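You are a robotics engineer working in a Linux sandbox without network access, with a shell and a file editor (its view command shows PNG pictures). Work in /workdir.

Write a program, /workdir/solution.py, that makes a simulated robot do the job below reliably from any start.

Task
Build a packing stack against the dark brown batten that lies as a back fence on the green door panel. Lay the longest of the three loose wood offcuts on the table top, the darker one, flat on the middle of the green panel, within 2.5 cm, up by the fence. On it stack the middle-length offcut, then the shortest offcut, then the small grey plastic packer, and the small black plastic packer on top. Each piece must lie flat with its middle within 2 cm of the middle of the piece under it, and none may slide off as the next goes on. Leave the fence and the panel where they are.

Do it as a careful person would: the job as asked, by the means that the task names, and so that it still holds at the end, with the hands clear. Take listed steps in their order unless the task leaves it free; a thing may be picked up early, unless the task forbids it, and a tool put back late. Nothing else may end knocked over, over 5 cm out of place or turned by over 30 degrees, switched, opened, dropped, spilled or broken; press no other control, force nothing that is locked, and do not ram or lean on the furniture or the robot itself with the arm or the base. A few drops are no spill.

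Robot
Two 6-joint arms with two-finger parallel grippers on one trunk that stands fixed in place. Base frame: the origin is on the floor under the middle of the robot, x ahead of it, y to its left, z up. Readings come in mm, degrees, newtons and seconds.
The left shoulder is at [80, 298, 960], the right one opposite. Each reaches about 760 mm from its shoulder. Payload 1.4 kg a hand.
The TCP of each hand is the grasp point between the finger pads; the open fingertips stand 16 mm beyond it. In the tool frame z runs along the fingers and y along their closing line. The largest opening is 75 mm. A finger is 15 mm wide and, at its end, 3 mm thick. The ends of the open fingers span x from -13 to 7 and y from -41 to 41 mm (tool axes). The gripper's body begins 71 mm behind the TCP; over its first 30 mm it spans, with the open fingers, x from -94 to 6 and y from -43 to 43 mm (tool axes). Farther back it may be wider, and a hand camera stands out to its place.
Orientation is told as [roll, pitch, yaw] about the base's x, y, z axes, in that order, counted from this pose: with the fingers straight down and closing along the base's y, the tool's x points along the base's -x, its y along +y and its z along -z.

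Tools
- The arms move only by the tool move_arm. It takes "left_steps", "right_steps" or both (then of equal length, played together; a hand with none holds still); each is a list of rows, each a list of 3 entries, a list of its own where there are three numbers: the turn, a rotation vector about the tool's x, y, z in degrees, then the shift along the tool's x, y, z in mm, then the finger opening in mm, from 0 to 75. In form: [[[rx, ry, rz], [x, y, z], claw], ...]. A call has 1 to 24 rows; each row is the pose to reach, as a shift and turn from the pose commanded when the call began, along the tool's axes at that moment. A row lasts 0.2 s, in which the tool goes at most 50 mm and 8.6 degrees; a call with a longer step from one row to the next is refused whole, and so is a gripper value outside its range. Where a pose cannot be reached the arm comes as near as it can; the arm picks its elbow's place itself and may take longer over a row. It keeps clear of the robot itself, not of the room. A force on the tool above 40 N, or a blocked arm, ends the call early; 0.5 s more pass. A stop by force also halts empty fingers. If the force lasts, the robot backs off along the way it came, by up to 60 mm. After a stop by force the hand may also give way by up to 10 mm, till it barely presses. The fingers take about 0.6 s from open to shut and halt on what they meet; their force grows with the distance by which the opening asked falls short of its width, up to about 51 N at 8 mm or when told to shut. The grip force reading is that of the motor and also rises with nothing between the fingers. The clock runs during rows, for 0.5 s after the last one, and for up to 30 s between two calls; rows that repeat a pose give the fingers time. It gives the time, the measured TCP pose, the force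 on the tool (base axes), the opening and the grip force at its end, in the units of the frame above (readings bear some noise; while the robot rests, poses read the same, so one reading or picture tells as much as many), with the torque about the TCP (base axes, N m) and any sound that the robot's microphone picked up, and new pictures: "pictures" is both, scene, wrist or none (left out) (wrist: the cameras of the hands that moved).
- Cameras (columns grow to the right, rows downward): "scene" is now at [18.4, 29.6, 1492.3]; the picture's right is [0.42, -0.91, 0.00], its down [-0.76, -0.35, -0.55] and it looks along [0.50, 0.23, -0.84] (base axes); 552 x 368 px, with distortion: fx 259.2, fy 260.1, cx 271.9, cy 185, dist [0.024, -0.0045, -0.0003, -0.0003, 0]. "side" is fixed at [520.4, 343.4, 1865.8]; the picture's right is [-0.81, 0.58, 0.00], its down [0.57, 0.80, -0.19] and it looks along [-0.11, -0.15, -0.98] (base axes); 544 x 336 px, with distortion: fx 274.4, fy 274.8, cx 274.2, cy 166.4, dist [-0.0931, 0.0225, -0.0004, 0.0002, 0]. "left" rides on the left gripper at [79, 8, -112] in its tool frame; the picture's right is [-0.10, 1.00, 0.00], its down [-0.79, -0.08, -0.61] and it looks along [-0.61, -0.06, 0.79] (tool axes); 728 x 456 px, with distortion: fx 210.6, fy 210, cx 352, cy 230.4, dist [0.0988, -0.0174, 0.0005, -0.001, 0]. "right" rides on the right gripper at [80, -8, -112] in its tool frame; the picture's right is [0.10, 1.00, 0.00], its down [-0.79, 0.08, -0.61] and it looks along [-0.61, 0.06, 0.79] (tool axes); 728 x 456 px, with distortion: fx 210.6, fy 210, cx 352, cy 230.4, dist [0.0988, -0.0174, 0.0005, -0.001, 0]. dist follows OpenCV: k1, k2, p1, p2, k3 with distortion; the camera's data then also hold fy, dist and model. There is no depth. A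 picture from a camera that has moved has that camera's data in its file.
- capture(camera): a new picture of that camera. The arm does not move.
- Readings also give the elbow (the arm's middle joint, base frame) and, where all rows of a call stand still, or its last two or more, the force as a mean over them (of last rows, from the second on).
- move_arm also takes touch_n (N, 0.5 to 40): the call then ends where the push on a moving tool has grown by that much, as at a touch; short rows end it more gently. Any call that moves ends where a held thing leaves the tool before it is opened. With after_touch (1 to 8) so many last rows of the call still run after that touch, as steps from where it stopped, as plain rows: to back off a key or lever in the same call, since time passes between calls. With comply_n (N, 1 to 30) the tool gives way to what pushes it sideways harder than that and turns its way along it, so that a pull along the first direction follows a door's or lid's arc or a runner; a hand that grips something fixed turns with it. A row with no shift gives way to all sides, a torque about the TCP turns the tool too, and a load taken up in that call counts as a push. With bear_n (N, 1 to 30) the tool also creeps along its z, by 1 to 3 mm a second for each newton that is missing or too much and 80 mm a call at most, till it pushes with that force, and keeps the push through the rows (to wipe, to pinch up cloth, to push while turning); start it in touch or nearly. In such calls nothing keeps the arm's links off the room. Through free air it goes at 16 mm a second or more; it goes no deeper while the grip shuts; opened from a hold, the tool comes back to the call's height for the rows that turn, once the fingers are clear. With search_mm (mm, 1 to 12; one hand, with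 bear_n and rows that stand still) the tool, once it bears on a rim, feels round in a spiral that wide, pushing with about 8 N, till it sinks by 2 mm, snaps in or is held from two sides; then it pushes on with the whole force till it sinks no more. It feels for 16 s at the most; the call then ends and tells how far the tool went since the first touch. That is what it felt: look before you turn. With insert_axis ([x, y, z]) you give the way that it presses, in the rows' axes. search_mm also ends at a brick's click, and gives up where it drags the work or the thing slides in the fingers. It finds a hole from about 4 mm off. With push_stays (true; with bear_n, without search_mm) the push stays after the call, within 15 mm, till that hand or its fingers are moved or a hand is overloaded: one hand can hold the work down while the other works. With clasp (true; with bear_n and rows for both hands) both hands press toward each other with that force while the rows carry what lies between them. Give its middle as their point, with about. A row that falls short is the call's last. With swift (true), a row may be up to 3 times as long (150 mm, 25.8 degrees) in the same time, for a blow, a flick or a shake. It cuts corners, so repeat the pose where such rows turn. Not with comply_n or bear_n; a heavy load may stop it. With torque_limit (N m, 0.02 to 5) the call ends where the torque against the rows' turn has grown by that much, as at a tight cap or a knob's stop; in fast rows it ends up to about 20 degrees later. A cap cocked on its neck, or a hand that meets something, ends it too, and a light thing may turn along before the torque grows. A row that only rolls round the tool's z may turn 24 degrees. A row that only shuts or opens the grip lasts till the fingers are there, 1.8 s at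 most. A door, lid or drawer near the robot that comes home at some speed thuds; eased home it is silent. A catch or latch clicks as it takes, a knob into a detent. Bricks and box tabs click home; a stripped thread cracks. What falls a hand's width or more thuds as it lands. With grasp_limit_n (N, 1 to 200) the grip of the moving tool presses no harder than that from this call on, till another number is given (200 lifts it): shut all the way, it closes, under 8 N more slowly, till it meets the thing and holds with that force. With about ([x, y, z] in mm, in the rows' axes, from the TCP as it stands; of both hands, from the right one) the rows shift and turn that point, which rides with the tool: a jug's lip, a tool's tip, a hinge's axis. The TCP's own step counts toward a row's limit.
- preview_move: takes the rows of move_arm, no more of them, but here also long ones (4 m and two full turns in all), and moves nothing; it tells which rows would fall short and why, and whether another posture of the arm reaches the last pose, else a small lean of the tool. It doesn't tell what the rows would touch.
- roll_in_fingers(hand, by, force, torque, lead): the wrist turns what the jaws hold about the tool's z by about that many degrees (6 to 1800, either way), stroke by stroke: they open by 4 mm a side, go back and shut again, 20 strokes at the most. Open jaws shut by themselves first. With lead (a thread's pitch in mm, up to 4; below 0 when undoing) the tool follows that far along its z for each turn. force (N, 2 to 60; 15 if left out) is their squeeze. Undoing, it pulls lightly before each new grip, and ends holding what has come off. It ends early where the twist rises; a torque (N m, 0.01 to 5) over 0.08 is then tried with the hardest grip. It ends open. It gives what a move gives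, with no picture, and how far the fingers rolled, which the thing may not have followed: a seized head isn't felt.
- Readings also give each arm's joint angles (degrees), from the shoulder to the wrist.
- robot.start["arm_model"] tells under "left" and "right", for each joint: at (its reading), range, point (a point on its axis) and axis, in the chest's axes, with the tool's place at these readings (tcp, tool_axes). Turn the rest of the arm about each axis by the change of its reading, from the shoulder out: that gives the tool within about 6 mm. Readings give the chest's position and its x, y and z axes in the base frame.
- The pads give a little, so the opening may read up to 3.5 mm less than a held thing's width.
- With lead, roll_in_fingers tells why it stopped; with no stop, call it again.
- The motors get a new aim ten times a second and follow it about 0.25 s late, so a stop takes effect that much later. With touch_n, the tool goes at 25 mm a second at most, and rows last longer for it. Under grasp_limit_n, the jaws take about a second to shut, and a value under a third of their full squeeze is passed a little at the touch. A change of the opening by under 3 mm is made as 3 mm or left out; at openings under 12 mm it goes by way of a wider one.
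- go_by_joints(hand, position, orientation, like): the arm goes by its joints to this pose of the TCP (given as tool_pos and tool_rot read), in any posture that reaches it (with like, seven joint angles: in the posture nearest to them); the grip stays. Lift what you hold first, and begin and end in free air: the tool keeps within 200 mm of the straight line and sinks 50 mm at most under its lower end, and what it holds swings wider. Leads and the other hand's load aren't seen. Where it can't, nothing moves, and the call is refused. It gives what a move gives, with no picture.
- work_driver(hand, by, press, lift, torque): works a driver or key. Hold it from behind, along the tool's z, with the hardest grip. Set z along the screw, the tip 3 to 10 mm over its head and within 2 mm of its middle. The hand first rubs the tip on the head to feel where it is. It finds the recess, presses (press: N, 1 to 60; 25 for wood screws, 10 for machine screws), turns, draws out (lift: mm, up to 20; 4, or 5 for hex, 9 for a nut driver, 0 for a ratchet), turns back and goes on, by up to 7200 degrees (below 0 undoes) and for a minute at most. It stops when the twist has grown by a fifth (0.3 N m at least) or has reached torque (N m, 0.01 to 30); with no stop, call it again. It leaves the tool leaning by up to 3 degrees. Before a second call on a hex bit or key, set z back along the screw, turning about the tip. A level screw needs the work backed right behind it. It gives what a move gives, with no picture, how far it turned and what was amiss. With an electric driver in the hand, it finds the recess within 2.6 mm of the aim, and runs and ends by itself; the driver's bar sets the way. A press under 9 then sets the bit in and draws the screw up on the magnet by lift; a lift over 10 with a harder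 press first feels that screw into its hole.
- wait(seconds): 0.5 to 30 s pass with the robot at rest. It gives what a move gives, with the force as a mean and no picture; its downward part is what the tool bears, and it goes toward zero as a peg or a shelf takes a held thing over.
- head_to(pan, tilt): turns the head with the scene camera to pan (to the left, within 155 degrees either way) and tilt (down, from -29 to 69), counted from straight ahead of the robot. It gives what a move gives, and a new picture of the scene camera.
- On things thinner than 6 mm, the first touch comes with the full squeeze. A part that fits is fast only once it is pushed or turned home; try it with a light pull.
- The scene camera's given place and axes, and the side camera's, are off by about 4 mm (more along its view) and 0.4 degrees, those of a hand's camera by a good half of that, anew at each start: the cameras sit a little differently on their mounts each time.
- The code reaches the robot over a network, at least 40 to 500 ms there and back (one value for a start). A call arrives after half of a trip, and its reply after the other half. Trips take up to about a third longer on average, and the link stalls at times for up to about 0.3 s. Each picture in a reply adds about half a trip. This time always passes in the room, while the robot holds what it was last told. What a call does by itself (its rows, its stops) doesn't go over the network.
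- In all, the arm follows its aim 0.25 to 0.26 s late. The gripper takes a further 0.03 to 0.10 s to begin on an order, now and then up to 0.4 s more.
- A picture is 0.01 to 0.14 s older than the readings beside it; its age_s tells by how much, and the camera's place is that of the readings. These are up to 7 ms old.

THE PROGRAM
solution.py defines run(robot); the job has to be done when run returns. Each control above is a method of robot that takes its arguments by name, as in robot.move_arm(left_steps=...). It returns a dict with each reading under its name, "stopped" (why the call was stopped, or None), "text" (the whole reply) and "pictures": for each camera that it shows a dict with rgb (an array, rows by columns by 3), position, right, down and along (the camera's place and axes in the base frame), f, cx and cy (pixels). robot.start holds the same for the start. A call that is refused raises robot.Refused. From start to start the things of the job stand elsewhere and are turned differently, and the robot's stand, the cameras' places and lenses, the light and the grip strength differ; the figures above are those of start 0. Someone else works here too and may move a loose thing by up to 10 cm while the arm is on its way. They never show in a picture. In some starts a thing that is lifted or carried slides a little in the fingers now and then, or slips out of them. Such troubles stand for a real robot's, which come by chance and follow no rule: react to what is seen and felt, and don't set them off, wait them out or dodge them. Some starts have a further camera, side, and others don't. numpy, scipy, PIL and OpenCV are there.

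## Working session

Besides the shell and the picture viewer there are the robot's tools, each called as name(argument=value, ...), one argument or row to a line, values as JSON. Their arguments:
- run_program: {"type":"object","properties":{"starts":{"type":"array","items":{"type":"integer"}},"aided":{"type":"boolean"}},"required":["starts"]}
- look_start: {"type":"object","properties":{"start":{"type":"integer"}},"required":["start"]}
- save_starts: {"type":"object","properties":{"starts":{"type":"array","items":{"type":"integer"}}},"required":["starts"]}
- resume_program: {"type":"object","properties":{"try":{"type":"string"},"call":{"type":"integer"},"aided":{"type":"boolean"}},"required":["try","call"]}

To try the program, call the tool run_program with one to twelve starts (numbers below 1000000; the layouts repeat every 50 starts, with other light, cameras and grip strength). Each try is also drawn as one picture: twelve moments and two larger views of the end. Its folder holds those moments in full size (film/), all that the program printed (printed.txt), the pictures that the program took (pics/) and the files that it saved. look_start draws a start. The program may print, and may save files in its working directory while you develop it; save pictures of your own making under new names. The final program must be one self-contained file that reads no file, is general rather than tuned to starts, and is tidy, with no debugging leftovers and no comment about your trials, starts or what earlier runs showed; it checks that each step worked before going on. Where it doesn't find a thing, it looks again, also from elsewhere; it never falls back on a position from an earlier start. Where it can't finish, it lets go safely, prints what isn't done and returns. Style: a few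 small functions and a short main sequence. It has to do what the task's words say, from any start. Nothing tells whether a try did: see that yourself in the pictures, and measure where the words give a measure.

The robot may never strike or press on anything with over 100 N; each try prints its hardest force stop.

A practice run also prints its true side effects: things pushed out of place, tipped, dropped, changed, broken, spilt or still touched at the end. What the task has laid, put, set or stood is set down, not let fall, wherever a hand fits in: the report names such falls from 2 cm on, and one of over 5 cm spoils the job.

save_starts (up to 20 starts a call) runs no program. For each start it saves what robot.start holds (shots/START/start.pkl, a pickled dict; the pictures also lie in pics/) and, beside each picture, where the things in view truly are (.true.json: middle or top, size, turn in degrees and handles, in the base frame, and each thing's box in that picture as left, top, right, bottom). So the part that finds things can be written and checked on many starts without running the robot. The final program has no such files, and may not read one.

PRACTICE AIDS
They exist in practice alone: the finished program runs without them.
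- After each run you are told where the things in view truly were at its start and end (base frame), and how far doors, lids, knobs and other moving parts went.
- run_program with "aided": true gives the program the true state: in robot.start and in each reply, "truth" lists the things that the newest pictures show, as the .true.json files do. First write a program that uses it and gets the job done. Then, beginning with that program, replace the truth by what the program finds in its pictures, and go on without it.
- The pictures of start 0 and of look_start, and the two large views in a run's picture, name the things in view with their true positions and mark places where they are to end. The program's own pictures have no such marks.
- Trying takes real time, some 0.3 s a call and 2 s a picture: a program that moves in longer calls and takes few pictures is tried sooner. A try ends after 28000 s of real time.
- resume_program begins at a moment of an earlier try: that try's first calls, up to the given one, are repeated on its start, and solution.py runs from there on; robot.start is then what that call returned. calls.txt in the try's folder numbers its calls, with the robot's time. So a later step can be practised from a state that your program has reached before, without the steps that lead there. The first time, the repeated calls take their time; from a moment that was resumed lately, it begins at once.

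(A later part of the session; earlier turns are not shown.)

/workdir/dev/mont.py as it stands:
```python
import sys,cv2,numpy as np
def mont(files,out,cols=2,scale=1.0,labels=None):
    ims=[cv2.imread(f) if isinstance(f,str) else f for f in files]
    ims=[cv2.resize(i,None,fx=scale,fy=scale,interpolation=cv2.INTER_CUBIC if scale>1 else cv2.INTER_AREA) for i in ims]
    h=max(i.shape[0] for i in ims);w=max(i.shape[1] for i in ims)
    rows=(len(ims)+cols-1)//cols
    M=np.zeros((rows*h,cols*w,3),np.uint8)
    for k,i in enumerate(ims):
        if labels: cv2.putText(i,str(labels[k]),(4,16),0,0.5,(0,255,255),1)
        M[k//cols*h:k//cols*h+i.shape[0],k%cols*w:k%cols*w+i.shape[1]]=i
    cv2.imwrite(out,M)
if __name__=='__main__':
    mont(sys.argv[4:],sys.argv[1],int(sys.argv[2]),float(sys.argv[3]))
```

```bash
cd /workdir/dev; cat move.py; cat tail.py; cat mk.sh; cat ed.py; cat ctx.sh
```

```text
def turn(axis, angle):
    return frame(turn=np.multiply.outer(angle, np.eye(3)[axis]))


def raised(T, height):
    return frame(np.multiply.outer(height, [0, 0, 1])) @ T


def apart(A, B):
    """Distance (mm) and angle (degrees) between two poses."""
    D = inv(A) @ B
    return np.linalg.norm(D[:3, 3]), np.degrees(Rot.from_matrix(D[:3, :3]).magnitude())


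def between(A, B, mm):
    """Poses on the straight way from A to B, close enough together for one row each."""
    D = inv(A) @ B
    steps = int(max(np.divide(apart(A, B), [mm, min(mm / 4, 8)]))) + 1
    t = np.arange(1, steps + 1)[:, None] / steps
    return list(A @ frame(t * D[:3, 3], t * Rot.from_matrix(D[:3, :3]).as_rotvec(degrees=True)))


SHOULDER = {"left": np.array([60.0, 300, 960]), "right": np.array([60.0, -300, 960])}
UPPER, FORE, WRIST, HAND, OFFSET, KINK = 264.0, 252.3, 74.0, 166.3, 44.0, 13.7
FRICTION = np.array([0.12, 0.7, 0.35, 0.15, 0.15, 0.15])
LOWER_STOPS, UPPER_STOPS = np.array([[-140, -85, 14, -85, -86, -117], [140, 115, 155, 87, 86, 117]])


def joints(side, T, least_bend=0):
    """Azimuth, shoulder, elbow bend, wrist pitch, swing and roll for tool poses; the bend is the least out of reach."""
    x, z = T[..., :3, 0], T[..., :3, 2]
    c = T[..., :3, 3] - OFFSET * x - HAND * z - SHOULDER[side]
    azimuth = np.arctan2(c[..., 1], c[..., 0])
    local = turn(2, -np.degrees(azimuth)) @ T
    lean, swing = np.arctan2(local[..., 0, 2], -local[..., 2, 2]), np.arcsin(local[..., 1, 2].clip(-1, 1))
    out, up = np.hypot(c[..., 0], c[..., 1]) - 20 - WRIST * np.sin(lean), c[..., 2] + WRIST * np.cos(lean)
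    bend = np.arccos(((out ** 2 + up ** 2 - UPPER ** 2 - FORE ** 2) / (2 * UPPER * FORE)).clip(-1, np.cos(np.radians(least_bend))))
    shoulder = np.arctan2(out, up) - np.arctan2(FORE * np.sin(bend), UPPER + FORE * np.cos(bend))
    local = turn(1, np.degrees(lean)) @ local
    roll = np.arctan2(local[..., 0, 1], -local[..., 0, 0])
    return np.degrees(np.stack([azimuth, shoulder, bend, np.pi - lean - shoulder - bend - np.radians(KINK), swing, roll], -1))


def tool_at(side, q):
    azimuth, shoulder, bend, pitch, swing, roll = np.moveaxis(np.asarray(q, float), -1, 0)
    arm = frame(SHOULDER[side]) @ turn(2, azimuth) @ frame([20, 0, 0]) @ turn(1, shoulder) @ frame([0, 0, UPPER]) @ turn(1, bend) @ frame([0, 0, FORE])
    return arm @ turn(1, pitch + KINK) @ frame([0, 0, WRIST]) @ turn(0, -swing) @ turn(2, roll) @ frame([OFFSET, 0, HAND])


def within_stops(side, T):
    return tool_at(side, joints(side, T, LOWER_STOPS[2]).clip(LOWER_STOPS, UPPER_STOPS))


def within_reach(side, T):
    """Tool poses, leaned outward about their TCP where the arm falls short of them otherwise."""
    for _ in range(30):
        q = joints(side, T)
        short = (q[..., 2] < LOWER_STOPS[2] + 6) | (q[..., 3] > UPPER_STOPS[3] - 2)
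        if not short.any():
            break
        pivot = frame(T[..., :3, 3]) @ turn(2, q[..., 0])
        T = pivot @ turn(1, -1.0 * short) @ inv(pivot) @ T
    return within_stops(side, T)


class Hand:
    """One arm. It trails its command, and its readings are off by a bend of the wrist and a shift, which pictures measure."""

    def __init__(self, robot, side):
        self.robot, self.side, self.opening = robot, side, 75
        self.bend, self.shift = np.zeros((2, 3))
        self.read(robot.start)
        self.command = self.reading
        self.given_eye = self.eye = inv(self.reading) @ View(robot.start["pictures"][side]).T

    def read(self, reply):
        self.reading = frame(reply[self.side + "_tool_pos"], Rot.from_euler("xyz", reply[self.side + "_tool_rot"], degrees=True).as_rotvec(degrees=True)) @ turn(1, 180)
        self.width = reply[self.side + "_gripper_width"]

    def from_wrist(self, T):
        return turn(2, joints(self.side, T)[..., 5]) @ frame([OFFSET, 0, HAND])

    def corrected(self, T, sign):
        """The true pose for a reading (sign 1), or the reading to expect at a true pose (sign -1)."""
        tool = self.from_wrist(T)
        return frame(sign * self.shift) @ T @ inv(tool) @ frame(turn=sign * self.bend) @ tool

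    @property
    def pose(self):
        return self.corrected(self.reading, 1)

    @pose.setter
    def pose(self, true):
        tool = self.from_wrist(self.reading)
        self.bend = Rot.from_matrix((tool @ inv(self.reading) @ true @ inv(tool))[:3, :3]).as_rotvec(degrees=True)
        self.shift = self.shift + (true - self.pose)[:3, 3]

    def send(self, commands, mm=25, **options):
        """Run through commanded poses, as far as they can be reached."""
        rows = [self.command]
        for T in commands:
            rows += between(rows[-1], within_stops(self.side, T), mm)
        for first in range(1, len(rows), 24):
            steps = inv(self.command) @ np.array(rows[first:first + 24])
            steps = [[Rot.from_matrix(D[:3, :3]).as_rotvec(degrees=True).tolist(), D[:3, 3].tolist(), float(self.opening)] for D in steps]
            reply = self.robot.move_arm(**{self.side + "_steps": steps}, **options)
            self.read(reply)
            self.command = rows[first:first + 24][-1]
            if reply["stopped"] or "out of reach" in reply["text"]:
                self.command = self.reading
                raise Trouble(f"the {self.side} arm stopped: {reply['stopped'] or 'out of reach'}")

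    def nudge(self, goal, mm):
        """Go straight to a reading nearby. Each joint is led by what it trails now, or by its friction if it has to turn back."""
        now, goal = joints(self.side, np.array([self.reading, goal]))
        lead, way = joints(self.side, self.command) - now, goal - now
        lead += (FRICTION - np.sign(way) * lead).clip(0) * (way / 0.4).clip(-1, 1)
        self.send(tool_at(self.side, [now + lead, goal + lead]), mm)

    @property
    def reach(self):
        return np.linalg.norm(self.reading[:2, 3] - SHOULDER[self.side][:2])

    @property
    def bears(self):
        """Whether the tool stays farther above its command than friction explains."""
        return (self.reading - self.command)[2, 3] > 6 + self.reach / 55

    def settle(self, target, tolerance=2.0, tries=5, mm=12):
        """Nudge the tool till it is at the target or rests on something."""
        for _ in range(tries):
            goal = within_reach(self.side, target @ inv(self.pose) @ self.reading)
            distance, angle = apart(self.reading, goal)
            note('settle', (self.pose - target)[:3, 3], angle, 'lead', (self.command - self.reading)[:3, 3])  #dbg
            if max(distance, 1.5 * angle) < tolerance or apart(self.command, self.reading)[0] > 35 or self.bears and self.pose[2, 3] > target[2, 3]:
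                break
            self.nudge(goal, mm)

    def relax(self):
        """Stop pushing on anything."""
        self.send([self.reading])

    def rise(self, height):
        self.nudge(within_reach(self.side, raised(self.reading, height)), 10)

    def set_opening(self, opening):
        self.opening = opening
        self.send([self.command] * 3)

    def picture(self):
        view = View(self.robot.capture(camera=self.side)["pictures"][self.side])
        self.reading = view.T @ inv(self.given_eye)
        view.T = self.pose @ self.eye
        mask_hand(view, self.pose, self.width)
        return view

    def calibrate(self, views):
        """Find where the camera truly sits on the hand from its views of the open fingers."""
        for view in views:
            view.T = self.eye
        edges = np.array([np.linspace(a, b, 24) * [1, side, 1] for side in (1, -1) for a, b in FINGER_EDGES])
        bare = [copy.copy(view) for view in views]
        for view in bare:
            view.clear = np.ones_like(view.clear)
        self.eye = inv(align(bare, frame(), edges, [2.2, 2.0, 2.2], axes=(0, 1, 2))) @ self.eye
        note('mount', (self.eye - self.given_eye)[:3, 3])  #dbg


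import pickle as _pk, sys as _sys, traceback as _tb, time as _time
np.set_printoptions(precision=1, suppress=True, linewidth=200)
_LOG, _OUT, _SNAP, _T0 = [], [], [], _time.time()
_LIMIT = 2400
class _Stop(BaseException): pass
def note(*a):
    _OUT.append('[%d %.0f] ' % (len(_LOG), _Proxy.clock) + ' '.join('%.2f' % x if isinstance(x, (float, np.floating)) else str(x) for x in a))
    if _Proxy.echo: print(_OUT[-1])
class _Proxy:
    clock, echo = 0, False
    def __init__(s, robot): s._r, s.start, s.Refused = robot, robot.start, robot.Refused
    def __getattr__(s, n):
        def call(**k):
            if _time.time() - _T0 > _LIMIT or len(_LOG) > 700: raise _Stop()
            r = getattr(s._r, n)(**k)
            _Proxy.clock = r.get('clock', _Proxy.clock)
            c = dict(r); c['pictures'] = {a: dict(p, rgb=cv2.imencode('.png', p['rgb'])[1]) for a, p in r['pictures'].items()}
            _LOG.append((n, k, c))
            if r['stopped']: note('STOPPED', r['stopped'])
            return r
        return call
_place = Job.place
def _snap(job, hand, view):
    v = _place(job, hand, view)
    _SNAP.append(dict(call=len(_LOG), side=hand.side, T=v.T.copy(), pose=hand.pose, reading=hand.reading, eye=hand.eye, width=hand.width, wood=v.wood, png=cv2.imencode('.png', v.rgb)[1], f=v.f, c=v.c, dist=v.dist,
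                      panel=job.scene.panel, pieces=dict(job.scene.pieces), held=job.holder and (job.load, job.grip), truth=_LOG[-1][2].get('truth'), lo=job.scene.bench.lo))
    return v
Job.place = _snap
_first = Plan.first_move
_SCENES = []
def _keep(plan):
    sc = copy.copy(plan.scene); sc.pieces = dict(sc.pieces); sc.seen_in = {}; sc.bench = copy.copy(sc.bench)
    sc.bench.total = sc.bench.weight = None; sc.bench.map = np.float16(sc.bench.map)
    _SCENES.append(dict(call=len(_LOG), name=plan.name, scene=dict(vars(sc), bench=vars(sc.bench)), hands=[(h.side, h.bend, h.shift) for h in plan.hands]))
    return _first(plan)
Plan.first_move = _keep
_run = run
def run(robot):
    try: _run(_Proxy(robot))
    except BaseException: note(_tb.format_exc()); print(_tb.format_exc()[-200:])
    finally:
        note('real time', _time.time() - _T0)
        _pk.dump((robot.start, _LOG), open('log.pkl', 'wb')); _pk.dump(_SNAP, open('snap.pkl', 'wb')); _pk.dump(_SCENES, open('scenes.pkl', 'wb')); open('notes.txt', 'w').write('\n'.join(_OUT))
cd /workdir/dev && cat see.py move.py job.py tail.py > ../solution.py && cp ../solution.py sol.py
"""Editing helpers: failures are reported, the rest is still applied."""
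class F:
    def __init__(s,p): s.p=p; s.t=open(p).read()
    def __enter__(s): return s
    def __exit__(s,*a): open(s.p,'w').write(s.t)
    def sub(s,a,b):
        if s.t.count(a)!=1: print('SUB FAILED',s.p,s.t.count(a),a[:70]); return
        s.t=s.t.replace(a,b)
    def block(s,start,end,new):
        try: i=s.t.index(start); j=s.t.index(end,i+1) if end else len(s.t)
        except ValueError: print('BLOCK FAILED',s.p,start,end); open('failed_block.txt','a').write(new); return
        s.t=s.t[:i]+new+s.t[j:]
# usage: ctx.sh RUN pattern before after
grep -vE "settle|shades|panel|check|aim" /workdir/runs/$1/notes.txt | grep -B$3 -A$4 -E "$2" | cut -c1-125
```

```bash
cd /workdir/dev; sed -n 1,290p job.py
```

```text
ORDER = ["long offcut", "middle offcut", "short offcut", "grey packer", "black packer"]
KINDS = dict(zip(ORDER, [OAK, PLY, PINE, PACKER, PACKER]), block=BLOCK)
PAD = frame([2, 0, -9])
FINGER = [(15, -7, 4), (4, -14, 7), (-8, -22, 9), (-20, -30, 13), (-32, -38, 19), (-56, -48, 29)]
BODY = np.concatenate([(outline(size, count) + middle).reshape(-1, 3) for size, count, middle in [
    ((116, 100, 40), 4, (-44, 0, -86)), ((50, 56, 50), 2, (80, 0, -118)), ((110, 110, 130), 3, (-44, 0, -200))]])
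GRID_LO, GRID = np.array([-200.0, -1000]), (800, 1000)
LEANS = frame(turn=[[a, 0, 0] for a in (0, 3, -3, 6, -6, 10, -10, 15, -15)] + [[0, a, 0] for a in (3, -3, 7, -7)])
Move = namedtuple("Move", "cost hand grip end")


def hand_cloud(opening):
    """Points on the outside of the hand, in the tool frame."""
    fingers = [(x, side * (opening / 2 + y), z) for side in (1, -1) for z, back, thick in FINGER for x in (back, 5) for y in (0, thick)]
    return np.concatenate([fingers, BODY])


def sole(kind):
    return np.array([[x, y, -0.5] for x in np.linspace(-0.5, 0.5, 21) for y in (-0.5, 0, 0.5)]) * kind.size


def height_under(heights, points):
    i, j = np.moveaxis(((points[..., :2] - GRID_LO) / RES + 0.5).astype(int).clip(0, np.array(GRID) - 1), -1, 0)
    return heights[i, j]


def clearance(heights, poses, cloud, sag=0):
    """How far the lowest of the points stays above what lies under it, for each pose."""
    points = apply(poses, cloud)
    return (points[..., 2] - sag - height_under(heights, points)).min(-1)


def grips_for(kind):
    """Tool poses, in a piece's frame, that take it across its width; with the cost of each."""
    length, _, height = kind.size
    along, flip, tilt = (a.ravel() for a in np.meshgrid([0, -0.22, 0.22], [0, 180], [-30, -20, -10, 0, 10, 20, 30, 37, 43]))
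    place = frame(np.outer(along, [length, 0, 0]) + [0, 0, 7 + (2 if kind is PACKER else 4) - height / 2])
    return place @ turn(2, flip) @ turn(1, 180 - tilt) @ PAD, 5 * abs(along) + (tilt / 28) ** 2


def presses_for(kind, toward):
    """Tool poses, in a piece's frame, that point the shut fingers along `toward` and hook its far edge or rest on its middle."""
    hook, flip, tilt = (a.ravel() for a in np.meshgrid([1, 0], [90, -90], [10, 25, 35, 43, 50, 56]))
    side = round(toward / 90)
    tip = np.outer(hook, [kind.size[side % 2] / 2 + 8, 0, 2 - kind.size[2]]) + [0, 0, kind.size[2] / 2]
    place = turn(2, np.where(hook, 90 * side, toward)) @ frame(tip)
    return place @ turn(1, 180 - tilt) @ turn(2, flip) @ frame([1, 0, -15]), (tilt / 45) ** 2 + 3 * (1 - hook)


def gripped(T):
    """A piece's pose in the tool frame once the fingers have centred and squared it."""
    T = frame(turn=np.degrees(np.cross(T[:3, 1], [0, np.sign(T[1, 1]), 0]))) @ T
    T[1, 3] = 0
    return T


def strain(hand, tools):
    """A cost that grows as the joints near their stops, and is infinite beyond them."""
    q = joints(hand.side, hand.corrected(tools, -1))
    room = np.minimum(q - LOWER_STOPS, UPPER_STOPS - q) / [10, 10, 26, 10, 10, 14]
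    return np.where(room.min(-1) > 0, 6 * ((1 - room).clip(0) ** 2).sum(-1), np.inf)


def options(hand, heights, kind, spots, grips, slacks, leans=LEANS[:1], give=2.5, sag=0):
    """For a piece at each spot and each grip on it: the cost, and the best tool pose and finger opening.

    The piece may lean, which rocks an edge of it up; `give` is the rock in mm that costs one unit.
    `sag` is the slope by which the hand sinks behind its fingertips when it presses."""
    leaned = spots @ leans[:, None]
    rock = abs(leans[:, None, 2, :2]) @ kind.size[:2] / 2
    tools = raised(leaned, rock)[:, :, None] @ grips
    costs = (rock[..., None] / give) ** 2 + strain(hand, tools)
    openings, todo = np.zeros(costs.shape), np.isfinite(costs)
    for opening, price in slacks:
        free, cloud = todo.copy(), hand_cloud(opening)
        free[todo] = clearance(heights, tools[todo], cloud, sag * (15 - cloud[:, 2])) > -3
        costs[free] += price
        openings[free], todo[free] = opening, False
    costs[todo] = np.inf
    best = (costs.argmin(0), *np.indices(costs.shape[1:]))
    return costs[best], tools[best], openings[best]


class Scene:
    """What lies where, in the frame of the bench's map."""

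    def __init__(self, head):
        self.panel = find_panel(head)
        self.bench = Bench(head, self.panel)
        self.pieces, self.seen_in = {}, {}
        self.learn(head)

    def learn(self, view):
        if view.placed:
            self.bench.learn(view, self.boxes())

    def boxes(self, without=None):
        return [(self.panel @ P, size) for P, size in PANEL_PARTS] + [(T, KINDS[n].size) for n, T in self.pieces.items() if n != without]

    def find_others(self, head):
        """Mark where pots, tins and the like hide the bench."""
        self.bench.grain(head, self.boxes())
        self.others = cv2.morphologyEx(np.uint8(head.other), cv2.MORPH_OPEN, np.ones((20, 20)))

    def find_all(self, views):
        """Check the known pieces against fresh views, and search for the others, the plainest to see first."""
        for name in sorted(self.pieces, key=lambda n: -self.pieces[n][2, 3]):
            if self.topmost(name) == name:
                self.pieces[name], score = fit_piece(views, self.pieces[name], KINDS[name], self.boxes(name))
                note('check', name, self.pieces[name][:3, 3], score)  #dbg
                if score < 0.75:
                    del self.pieces[name]
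        for name in ["grey packer", "black packer", "short offcut", "block", "long offcut", "middle offcut"]:
            if name not in self.pieces:
                T, score = max(self.search(views, name), key=lambda found: found[1])
                note('find_all', name, T[:3, 3], heading(T), np.degrees(np.arccos(T[2, 2].clip(0, 1))), score)  #dbg
                if score > 0.75:
                    self.pieces[name] = T
        self.seen_in = {name: views for name in self.pieces}
        self.tell_packers(views)
        self.find_others(views[0])

    def search(self, views, name):
        """Likely poses of a piece, with their likeness: on the bench, and once it has been handled, on other things too."""
        kind, others = KINDS[name], self.boxes()
        for T in candidates(views, kind, TABLE, self.bench.lo, self.bench.hi - [110, 0], others):
            yield fit_piece(views, T, kind, others)
        if name in ORDER and name in self.seen_in:
            top = max(T[2, 3] + size[2] / 2 for T, size in others[:1] + others[2:])
            for level in {TABLE + 8, TABLE + PANEL[2], top}:
                higher = [(T, size) for T, size in others if T[2, 3] > level]
                for T in candidates(views, kind, level, self.panel[:2, 3] - 220, self.panel[:2, 3] + 220, higher):
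                    for spread in ((5, 5, 3), (2, 2, 1)):
                        T = self.at_rest(name, fit_piece(views, self.at_rest(name, T), kind, others, spread)[0])
                    yield fit_piece(views, T, kind, others)

    def at_rest(self, name, T):
        """The pose in which a piece at this place and heading rests on what lies under it."""
        kind, flat = KINDS[name], frame([*T[:2, 3], 0], [0, 0, heading(T)])
        points = 0.97 * sole(kind)
        ground = height_under(self.heights(name, 0), apply(flat, points))
        z, dx, dy = linprog([1, 0, 0], -np.c_[np.ones(len(points)), points[:, :2]], -ground, bounds=[(0, None), (-1, 1), (-1, 1)]).x
        return flat @ frame([0, 0, z], np.degrees(np.arctan([dy, -dx, 0]))) @ frame([0, 0, kind.size[2] / 2])

    def tell_packers(self, views):
        """The grey packer shows lighter and a little greener than the black one."""
        grey, black = ORDER[3:]
        if grey not in self.pieces or black not in self.pieces or self.lies_right(grey):
            return
        legs = np.array([apply(self.pieces[n], [[x, y, 5] for x in range(-28, 29, 4) for y in (-12, 12)]) for n in (grey, black)])
        shades = [np.median(view.at(view.log, view.project(legs)), axis=1) @ [-4.67, 10.33, -4.67]
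                  for view in views if view.shows(legs, self.boxes()).mean(1).min() > 0.8]
        note('shades', [round(float(a - b), 2) for a, b in shades])  #dbg
        if sum(a - b for a, b in shades) < 0:
            self.pieces[grey], self.pieces[black] = self.pieces[black], self.pieces[grey]

    def spot(self, view, name, least=0.55, reach=120):
        """Bring a piece's pose up to date from a view; gives how far it is from where it was."""
        kind, old, others = KINDS[name], self.pieces[name], self.boxes(name)
        views = self.seen_in[name][-5:] + [view]
        T = fit_piece(views, old, kind, others, (3, 2, 1.5) if len(views) > 1 else (5, 3, 2))[0]
        found = [(T, fit_piece([view], T, kind, others, (1, 1, 0.5))[1] + 0.1, views)]
        if old[2, 3] < TABLE + kind.size[2] / 2 + 2:
            for T in candidates([view], kind, TABLE, old[:2, 3] - reach, old[:2, 3] + reach, others):
                T, score = fit_piece([view], T, kind, others)
                if np.linalg.norm((T - found[0][0])[:2, 3]) > 15 or abs(T[:3, 0] @ old[:3, 1]) > 0.15:
                    found.append((T, score * (1 - self.bench.shows_bare(view, (T, kind.size), self.boxes() if len(views) > 1 else others)), [view]))
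        T, score, self.seen_in[name] = max(found, key=lambda f: f[1])
        note('spot', name, (T - old)[:3, 3], heading(T), [round(float(f[1]), 2) for f in found])  #dbg
        if score < least:
            del self.pieces[name]
            raise Trouble(f"the {name} is not where it was")
        self.pieces[name] = T @ turn(2, 180 * (T[:3, 0] @ old[:3, 0] < 0))
        self.learn(view)
        return np.linalg.norm((T - old)[:3, 3])

    def heights(self, without, margin, walls=True):
        """A map of how high things stand, each grown by a margin in mm."""
        heights = np.full(GRID, TABLE, np.float32)
        i, j = np.rint((self.bench.lo - GRID_LO) / RES).astype(int)
        k, m = np.add(self.others.shape, [i, j])
        heights[i:k, j:m] = TABLE + 70.0 * self.others
        heights[k - 65:] = TABLE + 135
        if walls:
            heights[:, m:] = TABLE + 900
        for top, corners in sorted(((c[:, 2].max(), c) for c in (apply(T, outline(size, 2, 0)).reshape(-1, 3) for T, size in self.boxes(without))),
                                   key=lambda box: box[0]):
            cv2.fillConvexPoly(heights, cv2.convexHull(np.rint((corners[:, 1::-1] - GRID_LO[::-1]) / RES).astype(np.int32)), float(top))
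        return cv2.dilate(heights, cv2.getStructuringElement(cv2.MORPH_ELLIPSE, (int(margin / RES) * 2 + 1,) * 2))

    def bare(self, name, spots, margin):
        """Which of the spots are free bench top for a piece."""
        inside = apply(spots, sole(KINDS[name]))[..., :2].min(-2) > self.bench.lo - 10
        return (clearance(self.heights(name, margin), spots, sole(KINDS[name])) > -1) & inside.all(-1)

    def goals(self, name):
        """Poses in which a piece lies right on the stack, with the cost of each."""
        place = ORDER.index(name)
        under = self.pieces[ORDER[place - 1]] if place else self.panel @ frame([0, 4, 0])
        level = TABLE + PANEL[2] + sum(KINDS[n].size[2] for n in ORDER[:place])
        shift, flip = (a.ravel() for a in np.meshgrid([0, -7, 7], [0, 180]))
        middle = frame([*under[:2, 3], level + KINDS[name].size[2] / 2], [0, 0, heading(under)])
        return middle @ frame(np.outer(shift, [1, 0, 0])) @ turn(2, flip), abs(shift) / 2.5

    def lies_right(self, name):
        """Whether a piece and all before it lie flat and square on the middle of what is under them."""
        place = ORDER.index(name)
        if name not in self.pieces or place and not self.lies_right(ORDER[place - 1]):
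            return False
        off = inv(self.goals(name)[0][0]) @ self.pieces[name]
        return np.hypot(off[0, 3], 1.5 * off[1, 3]) < 14 and abs(off[2, 3]) < 3 and abs(off[0, 0]) > 0.98 and off[2, 2] > 0.998

    def next_piece(self):
        return next((name for name in ORDER if not self.lies_right(name)), None)

    def topmost(self, name):
        """The highest of the pieces that are piled on this one, or else this one."""
        for other in set(ORDER) & set(self.pieces) - {name}:
            points = apply(inv(self.pieces[name]) @ self.pieces[other], sole(KINDS[other]))
            if self.pieces[other][2, 3] > self.pieces[name][2, 3] + 5 and (abs(points[:, :2]) < np.divide(KINDS[name].size[:2], 2)).all(1).any():
                return self.topmost(other)
        return name


class Plan:
    """The cheapest way to get a piece onto the stack: at once, by way of a free spot, or after sliding it nearer."""

    def __init__(self, scene, hands, name, due, doubt=0):
        self.scene, self.hands, self.name, self.kind, self.due, self.doubt = scene, hands, name, KINDS[name], due, doubt
        self.heights, self.roomy = scene.heights(name, 2), scene.heights(name, 8)
        width = self.kind.size[1]
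        self.wide, self.narrow = [(width + 28, 0), (width + 17, 0.8), (width + 9, 3)], [(width + 16, 0), (width + 9, 0.2), (width + 4, 1)]
        self.grips, self.prices = grips_for(self.kind)

    def taking(self, hand, spots, grips, leans=LEANS[:1]):
        return options(hand, self.heights, self.kind, spots, grips, self.wide, leans, self.kind.size[2] / 10)

    def putting(self, hand, spots, grips, leans=LEANS[:1]):
        return options(hand, self.heights, self.kind, spots, grips, self.narrow, leans)

    def pressing(self, hand, spots, grips, leans=None):
        return options(hand, self.roomy, self.kind, spots, grips, [(0, 0)], sag=0.1)

    def stacking(self, hand, grips):
        """For each grip, the cost of laying the piece on the stack, and the pose to lay it in."""
        if not self.due:
            return np.full(len(grips), np.inf), [None]
        goals, prices = self.scene.goals(self.name)
        costs = self.putting(hand, goals, grips, LEANS)[0] + prices[:, None]
        return costs.min(0), goals[costs.argmin(0)]

    def prepare(self):
        """Scatter free spots over the bench; for each grip, find the cost of going on with the piece in hand."""
        bench, z = self.scene.bench, TABLE + self.kind.size[2] / 2
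        places = RNG.uniform([*bench.lo + 30, z], [bench.lo[0] + 450, bench.hi[1], z], (3000, 3))
        spots = frame(places) @ turn(2, RNG.uniform(0, 360, len(places)))
        self.spots = spots[self.scene.bare(self.name, spots, 24)][:500]
        direct = {hand: self.stacking(hand, self.grips)[0] + self.prices for hand in self.hands}
        there = {hand: self.taking(hand, self.spots, self.grips)[0] for hand in self.hands}
        self.rest = 7 + np.min([(there[hand] + (direct[hand] if self.due else 0)).min(1) for hand in self.hands], axis=0)
        self.rest += np.linalg.norm((self.spots - self.scene.pieces[self.name])[:, :2, 3], axis=1) / 200
        self.onward = {hand: np.minimum(direct[hand], (there[hand] + self.rest[:, None]).min(0, initial=np.inf) + self.prices) for hand in self.hands}

    def first_move(self):
        self.prepare()
        now, moves = self.scene.pieces[self.name], []
        for hand in self.hands:
            costs = self.taking(hand, now[None], self.grips, LEANS[:7])[0][0] + self.onward[hand] + RNG.uniform(0, self.doubt, len(self.grips))
            moves.append(Move(costs.min(), hand, self.grips[costs.argmin()], None))
        if min(move.cost for move in moves) > 6 and now[2, 3] < TABLE + self.kind.size[2] / 2 + 2:
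            moves += self.slides(now)
        note('moves', self.name, [(round(float(m.cost), 1), m.hand.side, m.end is not None) for m in moves])  #dbg
        return min(moves, key=lambda move: move.cost)

    def slides(self, now):
        """Each hand's best way to slide the piece straight along the bench."""
        angle, length = np.radians(np.arange(0, 360, 15))[:, None], np.arange(0, 201, 20)
        ends = frame(np.stack([np.cos(angle) * length, np.sin(angle) * length, 0 * angle * length], -1)) @ now
        ends, free = ends.reshape(-1, 4, 4), np.ones(ends.shape[:2], bool)
        free[:, 1:] = self.scene.bare(self.name, ends, 6).reshape(free.shape)[:, 1:]
        rest = np.min([(self.taking(hand, ends, self.grips, LEANS[:3])[0] + self.onward[hand]).min(1) for hand in self.hands], axis=0)
        for hand in self.hands:
            out = apply(inv(now), SHOULDER[hand.side])
            presses, prices = presses_for(self.kind, np.degrees(np.arctan2(-out[1], -out[0])))
            costs = self.pressing(hand, ends, presses)[0].reshape(free.shape + (-1,)) + prices + RNG.uniform(0, self.doubt, len(prices))
            costs = np.maximum.accumulate(np.where(free[..., None], costs, np.inf), axis=1) + 4 + length[:, None] / 100
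            nearer = 40 + np.linalg.norm(ends[:, :2, 3] - SHOULDER[hand.side][:2], axis=1) / 10
            costs[:, 0] = np.inf
```

```bash
cd /workdir/dev; sed -n 290,560p job.py; cat snap.py; ls /workdir/runs
```

```text
            costs[:, 0] = np.inf
            costs = costs.reshape(len(ends), -1) + (np.minimum(rest, nearer) + ~self.scene.bare(self.name, ends, 16))[:, None]
            end, press = np.unravel_index(costs.argmin(), costs.shape)
            yield Move(costs.min(), hand, presses[press], ends[end])

    def destination(self, hand, grip):
        """Where a piece held in this grip goes next: onto the stack, or to a free spot."""
        cost, goal = self.stacking(hand, grip[None])
        if cost[0] > 7:
            self.prepare()
            costs = self.putting(hand, self.spots, grip[None], LEANS[:5])[0][:, 0] + np.minimum(self.rest, 60)
            if costs.min() <= cost[0]:
                return self.spots[costs.argmin()]
        return goal[0]


class Job:
    def __init__(self, robot):
        self.robot = robot
        self.hands = [Hand(robot, side) for side in SHOULDER]
        self.scene = self.holder = self.load = self.grip = None
        self.surveys, self.close_views = 0, []

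    def look(self, hand):
        return self.place(hand, hand.picture())

    def place(self, hand, view):
        """Place a hand's picture by the bench's grain, which tells where the hand truly is."""
        boxes = self.scene.boxes()
        for reach, spread in ((24, [6, 6, 5, 2.5, 2.5, 2.5]), (6, [2, 2, 2, .8, .8, .8]), (3, [1, 1, 1, .4, .4, .4])):
            match = self.scene.bench.register(view, boxes, hand.pose[:3, 3], reach, spread)
        note('look', hand.side, match, hand.pose[:3, 3], (view.T @ inv(hand.eye) - hand.pose)[:3, 3], (view.T @ inv(hand.eye) - hand.reading)[:3, 3], apart(view.T @ inv(hand.eye), hand.reading)[1])  #dbg
        if match > 0.15:
            hand.pose = view.T @ inv(hand.eye)
        view.T, view.placed = hand.pose @ hand.eye, match > 0.25
        return view

    def travel(self, hand, target, mm=30):
        """Go to a pose by the joints, just high enough over what lies on the way and clear of the wall."""
        cloud = hand_cloud(max(hand.opening, hand.width))
        if self.holder is hand:
            cloud = np.concatenate([cloud, apply(inv(self.grip), sole(KINDS[self.load]))])
        start, target = hand.pose, within_reach(hand.side, target)
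        ends = joints(hand.side, np.array([start, target]))
        path = tool_at(hand.side, np.linspace(*ends, int(abs(ends[1] - ends[0]).max() / 2) + 3))
        path[:, 2, 3] = np.linspace(start[2, 3], target[2, 3], len(path))
        path = within_reach(hand.side, path)
        if self.scene:
            def smooth(need):
                return uniform_filter1d(maximum_filter1d(need.clip(0), 7), 5)
            path[:, 1, 3] -= smooth(apply(path, cloud)[..., 1].max(1) + 20 - self.scene.bench.hi[1])
            path[:, 2, 3] += smooth(34 - clearance(self.scene.heights(self.load, 24, walls=False), path, cloud))
        hand.send(within_reach(hand.side, hand.corrected(np.array([*path[::2], path[-1], target]), -1)), mm)

    def park(self, hand):
        """Lift a hand clear and fold its arm out of the head's view."""
        if joints(hand.side, hand.reading)[1] > -25:
            hand.rise(50)
            self.travel(hand, tool_at(hand.side, [5 * np.sign(SHOULDER[hand.side][1]), -35, 82, 45, 0, 0]), 40)

    def survey(self):
        """Look over the whole bench with the head and both hands, each time from other places, and find everything on it."""
        inward = (0, 110, -50)[self.surveys % 3]
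        self.surveys += 1
        for hand in self.hands:
            self.park(hand)
        head = View(self.robot.head_to(pan=inward / 10, tilt=58)["pictures"]["scene"])
        first = self.scene is None
        scene = self.scene = self.scene or Scene(head)
        scene.find_others(head)
        views = [head if first else self.place_head(head)]
        for hand in self.hands:
            hand.opening, shots = 75, []
            for x, z in ((300, 1070), (470, 1050)):
                self.travel(hand, frame([x, np.sign(SHOULDER[hand.side][1]) * (264 - inward), z], [0, 160, 0]), 40)
                shots.append((hand.picture(), hand.reading))
            if hand.eye is hand.given_eye:
                hand.calibrate([view for view, _ in shots])
            for view, hand.reading in shots:
                view.T = hand.pose @ hand.eye
                views.append(self.place(hand, view))
                if first:
                    scene.learn(view)
            self.park(hand)
        views, self.close_views = views + self.close_views, []
        scene.panel = fit(views, scene.panel, PANEL_PARTS, [3, 3, 1], scene.boxes()[2:])
        scene.find_all(views)
        if first:
            scene.bench.total = scene.bench.weight = 0
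            for view in views:
                scene.learn(view)
        note('panel', scene.panel[:3, 3], heading(scene.panel), 'bench', scene.bench.lo, scene.bench.hi)  #dbg

    def place_head(self, view):
        for reach in (8, 3):
            self.scene.bench.register(view, self.scene.boxes(), view.T[:3, 3], reach, [2, 2, 2, .3, .3, .3])
        return view

    def approach(self, name, move, aim):
        """Bring the hand just over a piece, looking on the way that the piece stays put. Gives the pose to go down to."""
        hand, (_, width, thickness) = move.hand, KINDS[name].size

        def aimed():
            cost, tool, opening = (a[0, 0] for a in aim(hand, self.scene.pieces[name][None], move.grip[None], LEANS[:7]))
            note('aim', cost, tool[:3, 3], opening)  #dbg
            if not np.isfinite(cost):
                raise Trouble(f"no room to reach the {name}")
            hand.opening = opening
            return tool

        self.travel(hand, raised(aimed(), thickness + 50))
        for height, limit in ((22, 30), (7, 10)):
            if self.scene.spot(self.look(hand), name) > limit:
                raise Trouble(f"the {name} has moved")
            tool = aimed()
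            hand.settle(raised(tool, thickness + height), 2.5 if hand.opening > width + 12 else 1.5)
        return tool

    def take(self, name, move, plan):
        """Grip a piece, with the fingertips just off what it lies on, and lift it."""
        hand, kind, tool = move.hand, KINDS[name], self.approach(name, move, plan.taking)
        hand.settle(raised(tool, 3), 3, 2, 8)
        T = self.scene.pieces[name]
        if self.scene.spot(self.look(hand), name, 0.4) > 10:
            raise Trouble(f"the {name} has moved")
        hand.settle(tool, 1.5, 4, 8)
        note('grasp at', (hand.pose - tool)[:3, 3], apart(hand.pose, tool)[1])  #dbg
        if (hand.pose - tool)[2, 3] > kind.size[2] / 2:
            raise Trouble(f"the fingers do not get down beside the {name}")
        hand.relax()
        hand.set_opening(0)
        note('width', hand.width)  #dbg
        if not -5 < hand.width - kind.size[1] < 6:
            del self.scene.pieces[name]
            raise Trouble(f"the fingers missed the {name}")
        self.holder, self.load, self.grip = hand, name, inv(gripped(inv(hand.pose) @ T))
        hand.rise(30)

    def look_at_load(self):
        """Look with the hand that holds a piece, and note whether the piece has sunk or tipped in the fingers."""
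        hand, name, kind = self.holder, self.load, KINDS[self.load]
        if hand.width < kind.size[1] - 8:
            raise Trouble(f"the {name} slipped out")
        self.scene.pieces[name] = hand.pose @ inv(self.grip)
        view = self.look(hand)
        T = hand.pose @ inv(self.grip)
        (_, stayed), (F, slid) = (fit_piece([view], T, kind, (), spread, (2, 4)) for spread in ((0.4, 0.3), (3, 3)))
        note('load', (inv(T) @ F)[2, 3], Rot.from_matrix((inv(T) @ F)[:3, :3]).as_rotvec(degrees=True)[1], stayed, slid)  #dbg
        self.scene.pieces[name] = F if slid > max(stayed + 0.25, 0.7) else T
        self.grip = inv(self.scene.pieces[name]) @ hand.pose
        self.scene.learn(view)

    def put(self, plan):
        """Carry the held piece to the stack, or to a spot where it can be taken anew, and set it down."""
        hand, name = self.holder, self.load
        self.look_at_load()
        end = plan.destination(hand, self.grip)
        note('destination', end[:3, 3], heading(end))  #dbg

        def aimed():
            cost, tool, opening = (a[0, 0] for a in plan.putting(hand, end[None], self.grip[None], LEANS))
            note('aim', cost, tool[:3, 3], opening)  #dbg
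            if not np.isfinite(cost):
                raise Trouble(f"no room to lay the {name} down")
            return tool, opening

        def off():
            return np.linalg.norm((hand.pose - tool)[:2, 3])

        above = max(30 - clearance(self.scene.heights(name, 24), end, sole(KINDS[name])), 38)
        self.travel(hand, raised(aimed()[0], min(above, 65)), 22)
        for heights in ((min(above, 65) - 12, 18), (6,)):
            self.look_at_load()
            tool, opening = aimed()
            for height in heights:
                hand.settle(raised(tool, height), 1.8 if height < 20 else 4)
                if off() > 7:
                    raise Trouble(f"the {name} does not get over its place")
        hand.settle(raised(tool, -2), 1.5, 3, 6)
        note('release at', (hand.pose - tool)[:3, 3], apart(hand.pose, tool)[1], hand.bears)  #dbg
        if (hand.pose - tool)[2, 3] > 15:
            raise Trouble(f"the {name} does not get down to its place")
        self.scene.pieces[name] = frame([*(hand.pose @ inv(self.grip))[:2, 3], end[2, 3]], [0, 0, heading(end)])
        self.scene.seen_in[name] = []
        self.release(opening)
        self.scene.spot(self.look(hand), name, 0.8)
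        note('LAID', name, self.scene.pieces[name][:3, 3], self.scene.lies_right(name))  #dbg

    def release(self, opening):
        hand, self.holder, self.load = self.holder, None, None
        hand.relax()
        hand.set_opening(opening)
        hand.rise(65)

    def slide(self, name, move, plan):
        """Press the shut fingertips on a piece and draw it along the bench."""
        hand, tool = move.hand, self.approach(name, move, plan.pressing)
        start = self.scene.pieces[name]
        way = (move.end - start)[:3, 3]
        hand.send([raised(hand.command, start[2, 3] - hand.pose[2, 3] + 14 - hand.reach ** 2 / 12000)], 8)
        note('pressed', (hand.pose - tool)[:3, 3], 'way', way, 'lead', (hand.command - hand.reading)[:3, 3])  #dbg
        for _ in range(2):
            hand.send([frame((way - (hand.pose - tool)[:3, 3]) * [1, 1, 0]) @ hand.command], 10)
        note('pulled', (hand.pose - tool)[:3, 3], apart(hand.pose, tool)[1])  #dbg
        self.scene.pieces[name], self.scene.seen_in[name] = frame([*(hand.pose - tool)[:2, 3], 0]) @ start, []
        hand.relax()
        hand.rise(80)
        self.scene.spot(self.look(hand), name, 0.7, max(120, np.linalg.norm(way) + 20))

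    def step(self, due, doubt):
        """Do the next thing toward getting the piece that is due onto the stack."""
        if self.holder:
            return self.put(Plan(self.scene, self.hands, self.load, self.load == due and doubt < 5))
        if due not in self.scene.pieces:
            self.survey()
            if due not in self.scene.pieces:
                raise Trouble(f"the {due} is nowhere in sight")
            return None
        name = self.scene.topmost(due)
        plan = Plan(self.scene, self.hands, name, name == due, doubt)
        move = plan.first_move()
        if not np.isfinite(move.cost):
            raise Trouble(f"no way to reach the {name}")
        for hand in self.hands:
            if hand is not move.hand:
                self.park(hand)
        return (self.take if move.end is None else self.slide)(name, move, plan)

    def recover(self):
        """After trouble: keep hold of what is still held, back away, and look at the place."""
        if self.holder and self.holder.width < KINDS[self.load].size[1] - 8:
            del self.scene.pieces[self.load]
            self.holder = self.load = None
        for hand in self.hands:
            if hand.pose[2, 3] < TABLE + 170:
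                hand.relax()
                if hand is not self.holder and hand.width > hand.opening + 5:
                    hand.set_opening(min(hand.width + 8, 75))
                hand.rise(np.clip(TABLE + 120 - hand.pose[2, 3], 30, 90))
                if not self.holder:
                    self.close_views = [self.look(hand)]


def run(robot):
    job = Job(robot)
    job.survey()
    troubles = Counter()
    for _ in range(60):
        due = job.scene.next_piece()
        if due is None or troubles[due] > 6:
            break
        try:
            job.step(due, troubles[due])
        except Trouble as trouble:
            print(trouble)
            note('TROUBLE', trouble)  #dbg
            troubles[due] += 1
            job.recover()
    for hand in job.hands:
        job.park(hand)
    print(f"Not done: the {due} and what goes on it." if due else "The stack is built.")
import sys,pickle,glob,sol
from sol import *
from mont import mont
def load(run): return pickle.load(open(glob.glob(f'/workdir/runs/{run}*/snap.pkl')[0],'rb'))
def view(s):
    v=View(dict(position=s['T'][:3,3],right=s['T'][:3,0],down=s['T'][:3,1],along=s['T'][:3,2],f=s['f'][0],fy=s['f'][1],cx=s['c'][0],cy=s['c'][1],dist=s['dist'],rgb=cv2.imdecode(s['png'],1)))
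    v.wood=s['wood']; mask_hand(v,s['pose'],s['width']); return v
def draw(im,v,T,size,col):
    for e in apply(T,outline(size,12,0)):
        uv=v.project(e); uv=uv[uv[:,0]!=-99]
        if len(uv)>1: cv2.polylines(im,[np.int32(uv*16)],False,col,1,cv2.LINE_AA,4)
def show(run,calls,out='/workdir/v/a.png',cols=3,scale=.85,over=True):
    S=load(run); ims=[]
    for c in calls:
        i=min(range(len(S)),key=lambda i:abs(S[i]['call']-c)); s=S[i]; v=view(s); im=v.rgb[...,::-1].copy()
        if over:
            for P,sz in PANEL_PARTS: draw(im,v,s['panel']@P,sz,(0,255,255))
            for n,T in s['pieces'].items():
                if s['held'] and s['held'][0]==n: T=s['pose']@inv(s['held'][1])
                draw(im,v,T,KINDS[n].size,(255,0,255))
        ims.append(im)
    mont(ims,out,cols,scale,calls)
def truth(run):
    last={}
    for s in load(run):
        out='';k=0
        for t in s['truth'] or []:
            if 'size' in t and not any(w in t['name'] for w in('pot','tin ')):
                n=t['name'][:3]
                val=(*[int(c) for c in t['centre']],int(t['yaw']),int(t['tilt']))
                if val not in last.setdefault(n,set()): out+=' %s%s'%(n,list(val))
                last[n].add(val)
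        if out: print(s['call'],out.replace(', ',','))
if __name__=='__main__':
    if len(sys.argv)==2: truth(sys.argv[1])
    else: show(sys.argv[1],[int(a) for a in sys.argv[2:]])
003_start3
004_start0
004_start19
004_start3
004_start8
005_start1
005_start10
005_start13
005_start2
005_start20
005_start23
005_start31
005_start5
006_start19
006_start20
007_start2
007_start3
007_start8
008_start3
009_start3
009_start8
010_start8
011_start8
012_start19
012_start20
012_start3
012_start8
013_start0
013_start19
013_start20
013_start26
013_start3
013_start6
```

```bash
cd /workdir/dev; for r in 013_start19 013_start26 013_start20 013_start6; do echo == $r; grep -E "TROUBLE|STOPPED|LAID|moves|find_all|Error|Trouble" /workdir/runs/$r/notes.txt | cut -c1-170; done
```

```text
== 013_start19
[17 53] find_all grey packer [ 790.6 -306.1  805. ] 90.57 0.00 2.21
[17 53] find_all black packer [ 714.8 -361.9  805. ] 90.46 0.00 1.95
[17 53] find_all short offcut [ 524.7 -294.7  809.5] 89.55 0.00 1.52
[17 53] find_all block [ 610.7 -504.4  815. ] 18.96 0.00 0.96
[17 53] find_all long offcut [564.8 224.9 809.5] 90.05 0.00 1.41
[17 53] find_all middle offcut [711.6 345.1 809.5] 90.60 0.00 1.24
[17 53] moves long offcut [(13.5, 'left', False), (inf, 'right', False), (14.8, 'left', True), (20.9, 'right', True)]
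[30 108] STOPPED stopped in row 5 (left hand): the held thing left the tool; the commanded pose is now the measured one
[30 108] TROUBLE the left arm stopped: stopped in row 5 (left hand): the held thing left the tool; the commanded pose is now the measured one
[31 109] STOPPED stopped in row 1 (left hand): the held thing left the tool; the commanded pose is now the measured one
    raise Trouble(f"the {self.side} arm stopped: {reply['stopped'] or 'out of reach'}")
<run_path>.Trouble: the left arm stopped: stopped in row 5 (left hand): the held thing left the tool; the commanded pose is now the measured one
    raise Trouble(f"the {self.side} arm stopped: {reply['stopped'] or 'out of reach'}")
<run_path>.Trouble: the left arm stopped: stopped in row 1 (left hand): the held thing left the tool; the commanded pose is now the measured one
== 013_start26
[17 50] find_all grey packer [ 562.3 -298.2  805. ] 90.41 0.00 2.01
[17 50] find_all black packer [ 636.2 -255.1  805. ] 90.39 0.00 1.93
[17 50] find_all short offcut [ 386.3 -305.3  809.5] 89.58 0.00 1.77
[17 50] find_all block [ 419.2 -505.   815. ] 17.21 0.00 1.11
[17 50] find_all long offcut [459.7 244.9 809.5] 90.16 0.00 1.42
[17 50] find_all middle offcut [644.8 276.2 809.5] 90.27 0.00 1.34
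[17 50] moves long offcut [(2.5, 'left', False), (6.9, 'right', False)]
[56 138] LAID long offcut [467.8 -85.  825.5] True
[56 138] moves middle offcut [(inf, 'left', False), (inf, 'right', False), (7.0, 'left', True), (inf, 'right', True)]
[75 171] moves middle offcut [(1.7, 'left', False), (inf, 'right', False)]
[108 229] LAID middle offcut [464.5 -84.7 844.5] True
[108 229] moves short offcut [(inf, 'left', False), (0.1, 'right', False)]
[127 265] STOPPED stopped in row 5 (right hand): the held thing left the tool; the commanded pose is now the measured one
[127 265] TROUBLE the right arm stopped: stopped in row 5 (right hand): the held thing left the tool; the commanded pose is now the measured one
[145 317] find_all short offcut [ 394.2 -301.9  809.5] 84.80 0.00 1.83
[145 317] moves short offcut [(inf, 'left', False), (0.3, 'right', False)]
[158 368] STOPPED stopped in row 5 (right hand): the held thing left the tool; the commanded pose is now the measured one
[158 368] TROUBLE the right arm stopped: stopped in row 5 (right hand): the held thing left the tool; the commanded pose is now the measured one
[176 417] find_all short offcut [ 392.4 -301.8  809.5] 87.25 0.00 1.75
[176 417] moves short offcut [(inf, 'left', False), (0.9, 'right', False)]
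[208 492] LAID short offcut [468.7 -83.4 863.5] True
[208 492] moves grey packer [(inf, 'left', False), (14.2, 'right', False), (inf, 'left', True), (8.4, 'right', True)]
[224 523] TROUBLE the grey packer is not where it was
[243 575] find_all grey packer [ 632.2 -261.6  805. ] 86.83 0.00 2.00
[243 575] moves grey packer [(inf, 'left', False), (13.2, 'right', False), (inf, 'left', True), (9.0, 'right', True)]
[262 636] TROUBLE the grey packer is not where it was
[281 691] find_all grey packer [ 632.6 -265.8  805. ] 85.18 0.00 1.99
[281 691] moves grey packer [(inf, 'left', False), (13.2, 'right', False), (inf, 'left', True), (9.4, 'right', True)]
[295 748] TROUBLE the grey packer is not where it was
[313 796] find_all grey packer [ 620.2 -339.6  805. ] 70.42 0.00 1.86
[313 796] moves grey packer [(inf, 'left', False), (4.9, 'right', False)]
[347 871] LAID grey packer [473.3 -82.7 878. ] True
[347 871] moves black packer [(inf, 'left', False), (0.1, 'right', False)]
[371 917] LAID black packer [473.6 -82.3 888. ] True
== 013_start20
[17 51] find_all grey packer [ 695.1 -253.5  805. ] 90.47 0.00 1.85
[17 51] find_all black packer [ 790.7 -252.8  805. ] 90.20 0.00 1.76
[17 51] find_all short offcut [ 370.9 -330.5  809.5] 89.93 0.00 1.73
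[17 51] find_all block [ 501.9 -511.5  815. ] 13.60 0.00 0.93
[17 51] find_all long offcut [458.8 311.5 809.5] 90.68 0.00 1.19
[17 51] find_all middle offcut [535.  242.2 809.5] 90.54 0.00 1.26
[17 51] moves long offcut [(1.2, 'left', False), (inf, 'right', False)]
[50 136] LAID long offcut [473.6 -46.2 825.5] True
[50 136] moves middle offcut [(0.8, 'left', False), (inf, 'right', False)]
[54 145] TROUBLE the middle offcut is not where it was
[73 203] find_all middle offcut [588.3 194.9 809.5] 90.39 0.00 1.14
[73 203] moves middle offcut [(2.2, 'left', False), (inf, 'right', False)]
[87 260] STOPPED stopped in row 5 (left hand): the held thing left the tool; the commanded pose is now the measured one
[87 260] TROUBLE the left arm stopped: stopped in row 5 (left hand): the held thing left the tool; the commanded pose is now the measured one
[106 314] find_all middle offcut [586.5 194.8 809.5] 89.68 0.00 1.12
[106 314] moves middle offcut [(1.6, 'left', False), (inf, 'right', False)]
[139 397] LAID middle offcut [472.  -49.9 844.5] True
[139 397] moves short offcut [(11.8, 'left', False), (0.0, 'right', False)]
[182 475] LAID short offcut [469.6 -48.9 863.5] True
[182 475] moves grey packer [(inf, 'left', False), (inf, 'right', False), (inf, 'left', True), (6.0, 'right', True)]
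[201 512] moves grey packer [(inf, 'left', False), (0.0, 'right', False)]
[241 586] LAID grey packer [466.7 -50.3 878. ] True
[241 586] moves black packer [(inf, 'left', False), (inf, 'right', False), (inf, 'left', True), (105.9, 'right', True)]
[259 624] moves black packer [(inf, 'left', False), (7.4, 'right', False), (inf, 'left', True), (4.9, 'right', True)]
[278 660] moves black packer [(inf, 'left', False), (0.0, 'right', False)]
[319 726] LAID black packer [465.5 -49.2 888. ] True
== 013_start6
[17 46] find_all grey packer [ 723.5 -289.9  805. ] 90.29 0.00 2.18
[17 46] find_all black packer [ 620.2 -208.   805. ] 90.27 0.00 1.77
[17 46] find_all short offcut [ 355.6 -142.8  809.5] 89.10 0.00 1.55
[17 46] find_all block [ 450.2 -441.5  815. ] 17.95 0.00 0.99
[17 46] find_all long offcut [481.8 365.8 809.5] 90.01 0.00 1.32
[17 46] find_all middle offcut [591.2 334.4 809.5] 90.12 0.00 1.24
[17 46] moves long offcut [(4.0, 'left', False), (inf, 'right', False)]
[55 130] LAID long offcut [544.9   2.5 825.5] True
[55 130] moves middle offcut [(5.9, 'left', False), (inf, 'right', False)]
[87 185] LAID middle offcut [544.4  -0.6 844.5] True
[87 185] moves short offcut [(2.7, 'left', False), (2.0, 'right', False)]
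[126 241] LAID short offcut [545.    0.4 863.5] True
[126 241] moves grey packer [(inf, 'left', False), (12.5, 'right', False), (inf, 'left', True), (7.2, 'right', True)]
[139 269] moves grey packer [(inf, 'left', False), (2.3, 'right', False)]
[171 318] LAID grey packer [539.4   2.7 878. ] True
[171 318] moves black packer [(inf, 'left', False), (inf, 'right', False), (inf, 'left', True), (8.9, 'right', True)]
[184 343] moves black packer [(inf, 'left', False), (1.9, 'right', False)]
[203 378] STOPPED stopped in row 10 (right hand): the held thing left the tool; the commanded pose is now the measured one
[203 378] TROUBLE the right arm stopped: stopped in row 10 (right hand): the held thing left the tool; the commanded pose is now the measured one
[222 428] find_all black packer [ 563.4 -272.   805. ] 118.78 0.00 1.69
[222 428] moves black packer [(inf, 'left', False), (2.4, 'right', False)]
[252 497] LAID black packer [540.8   3.5 888. ] True
```

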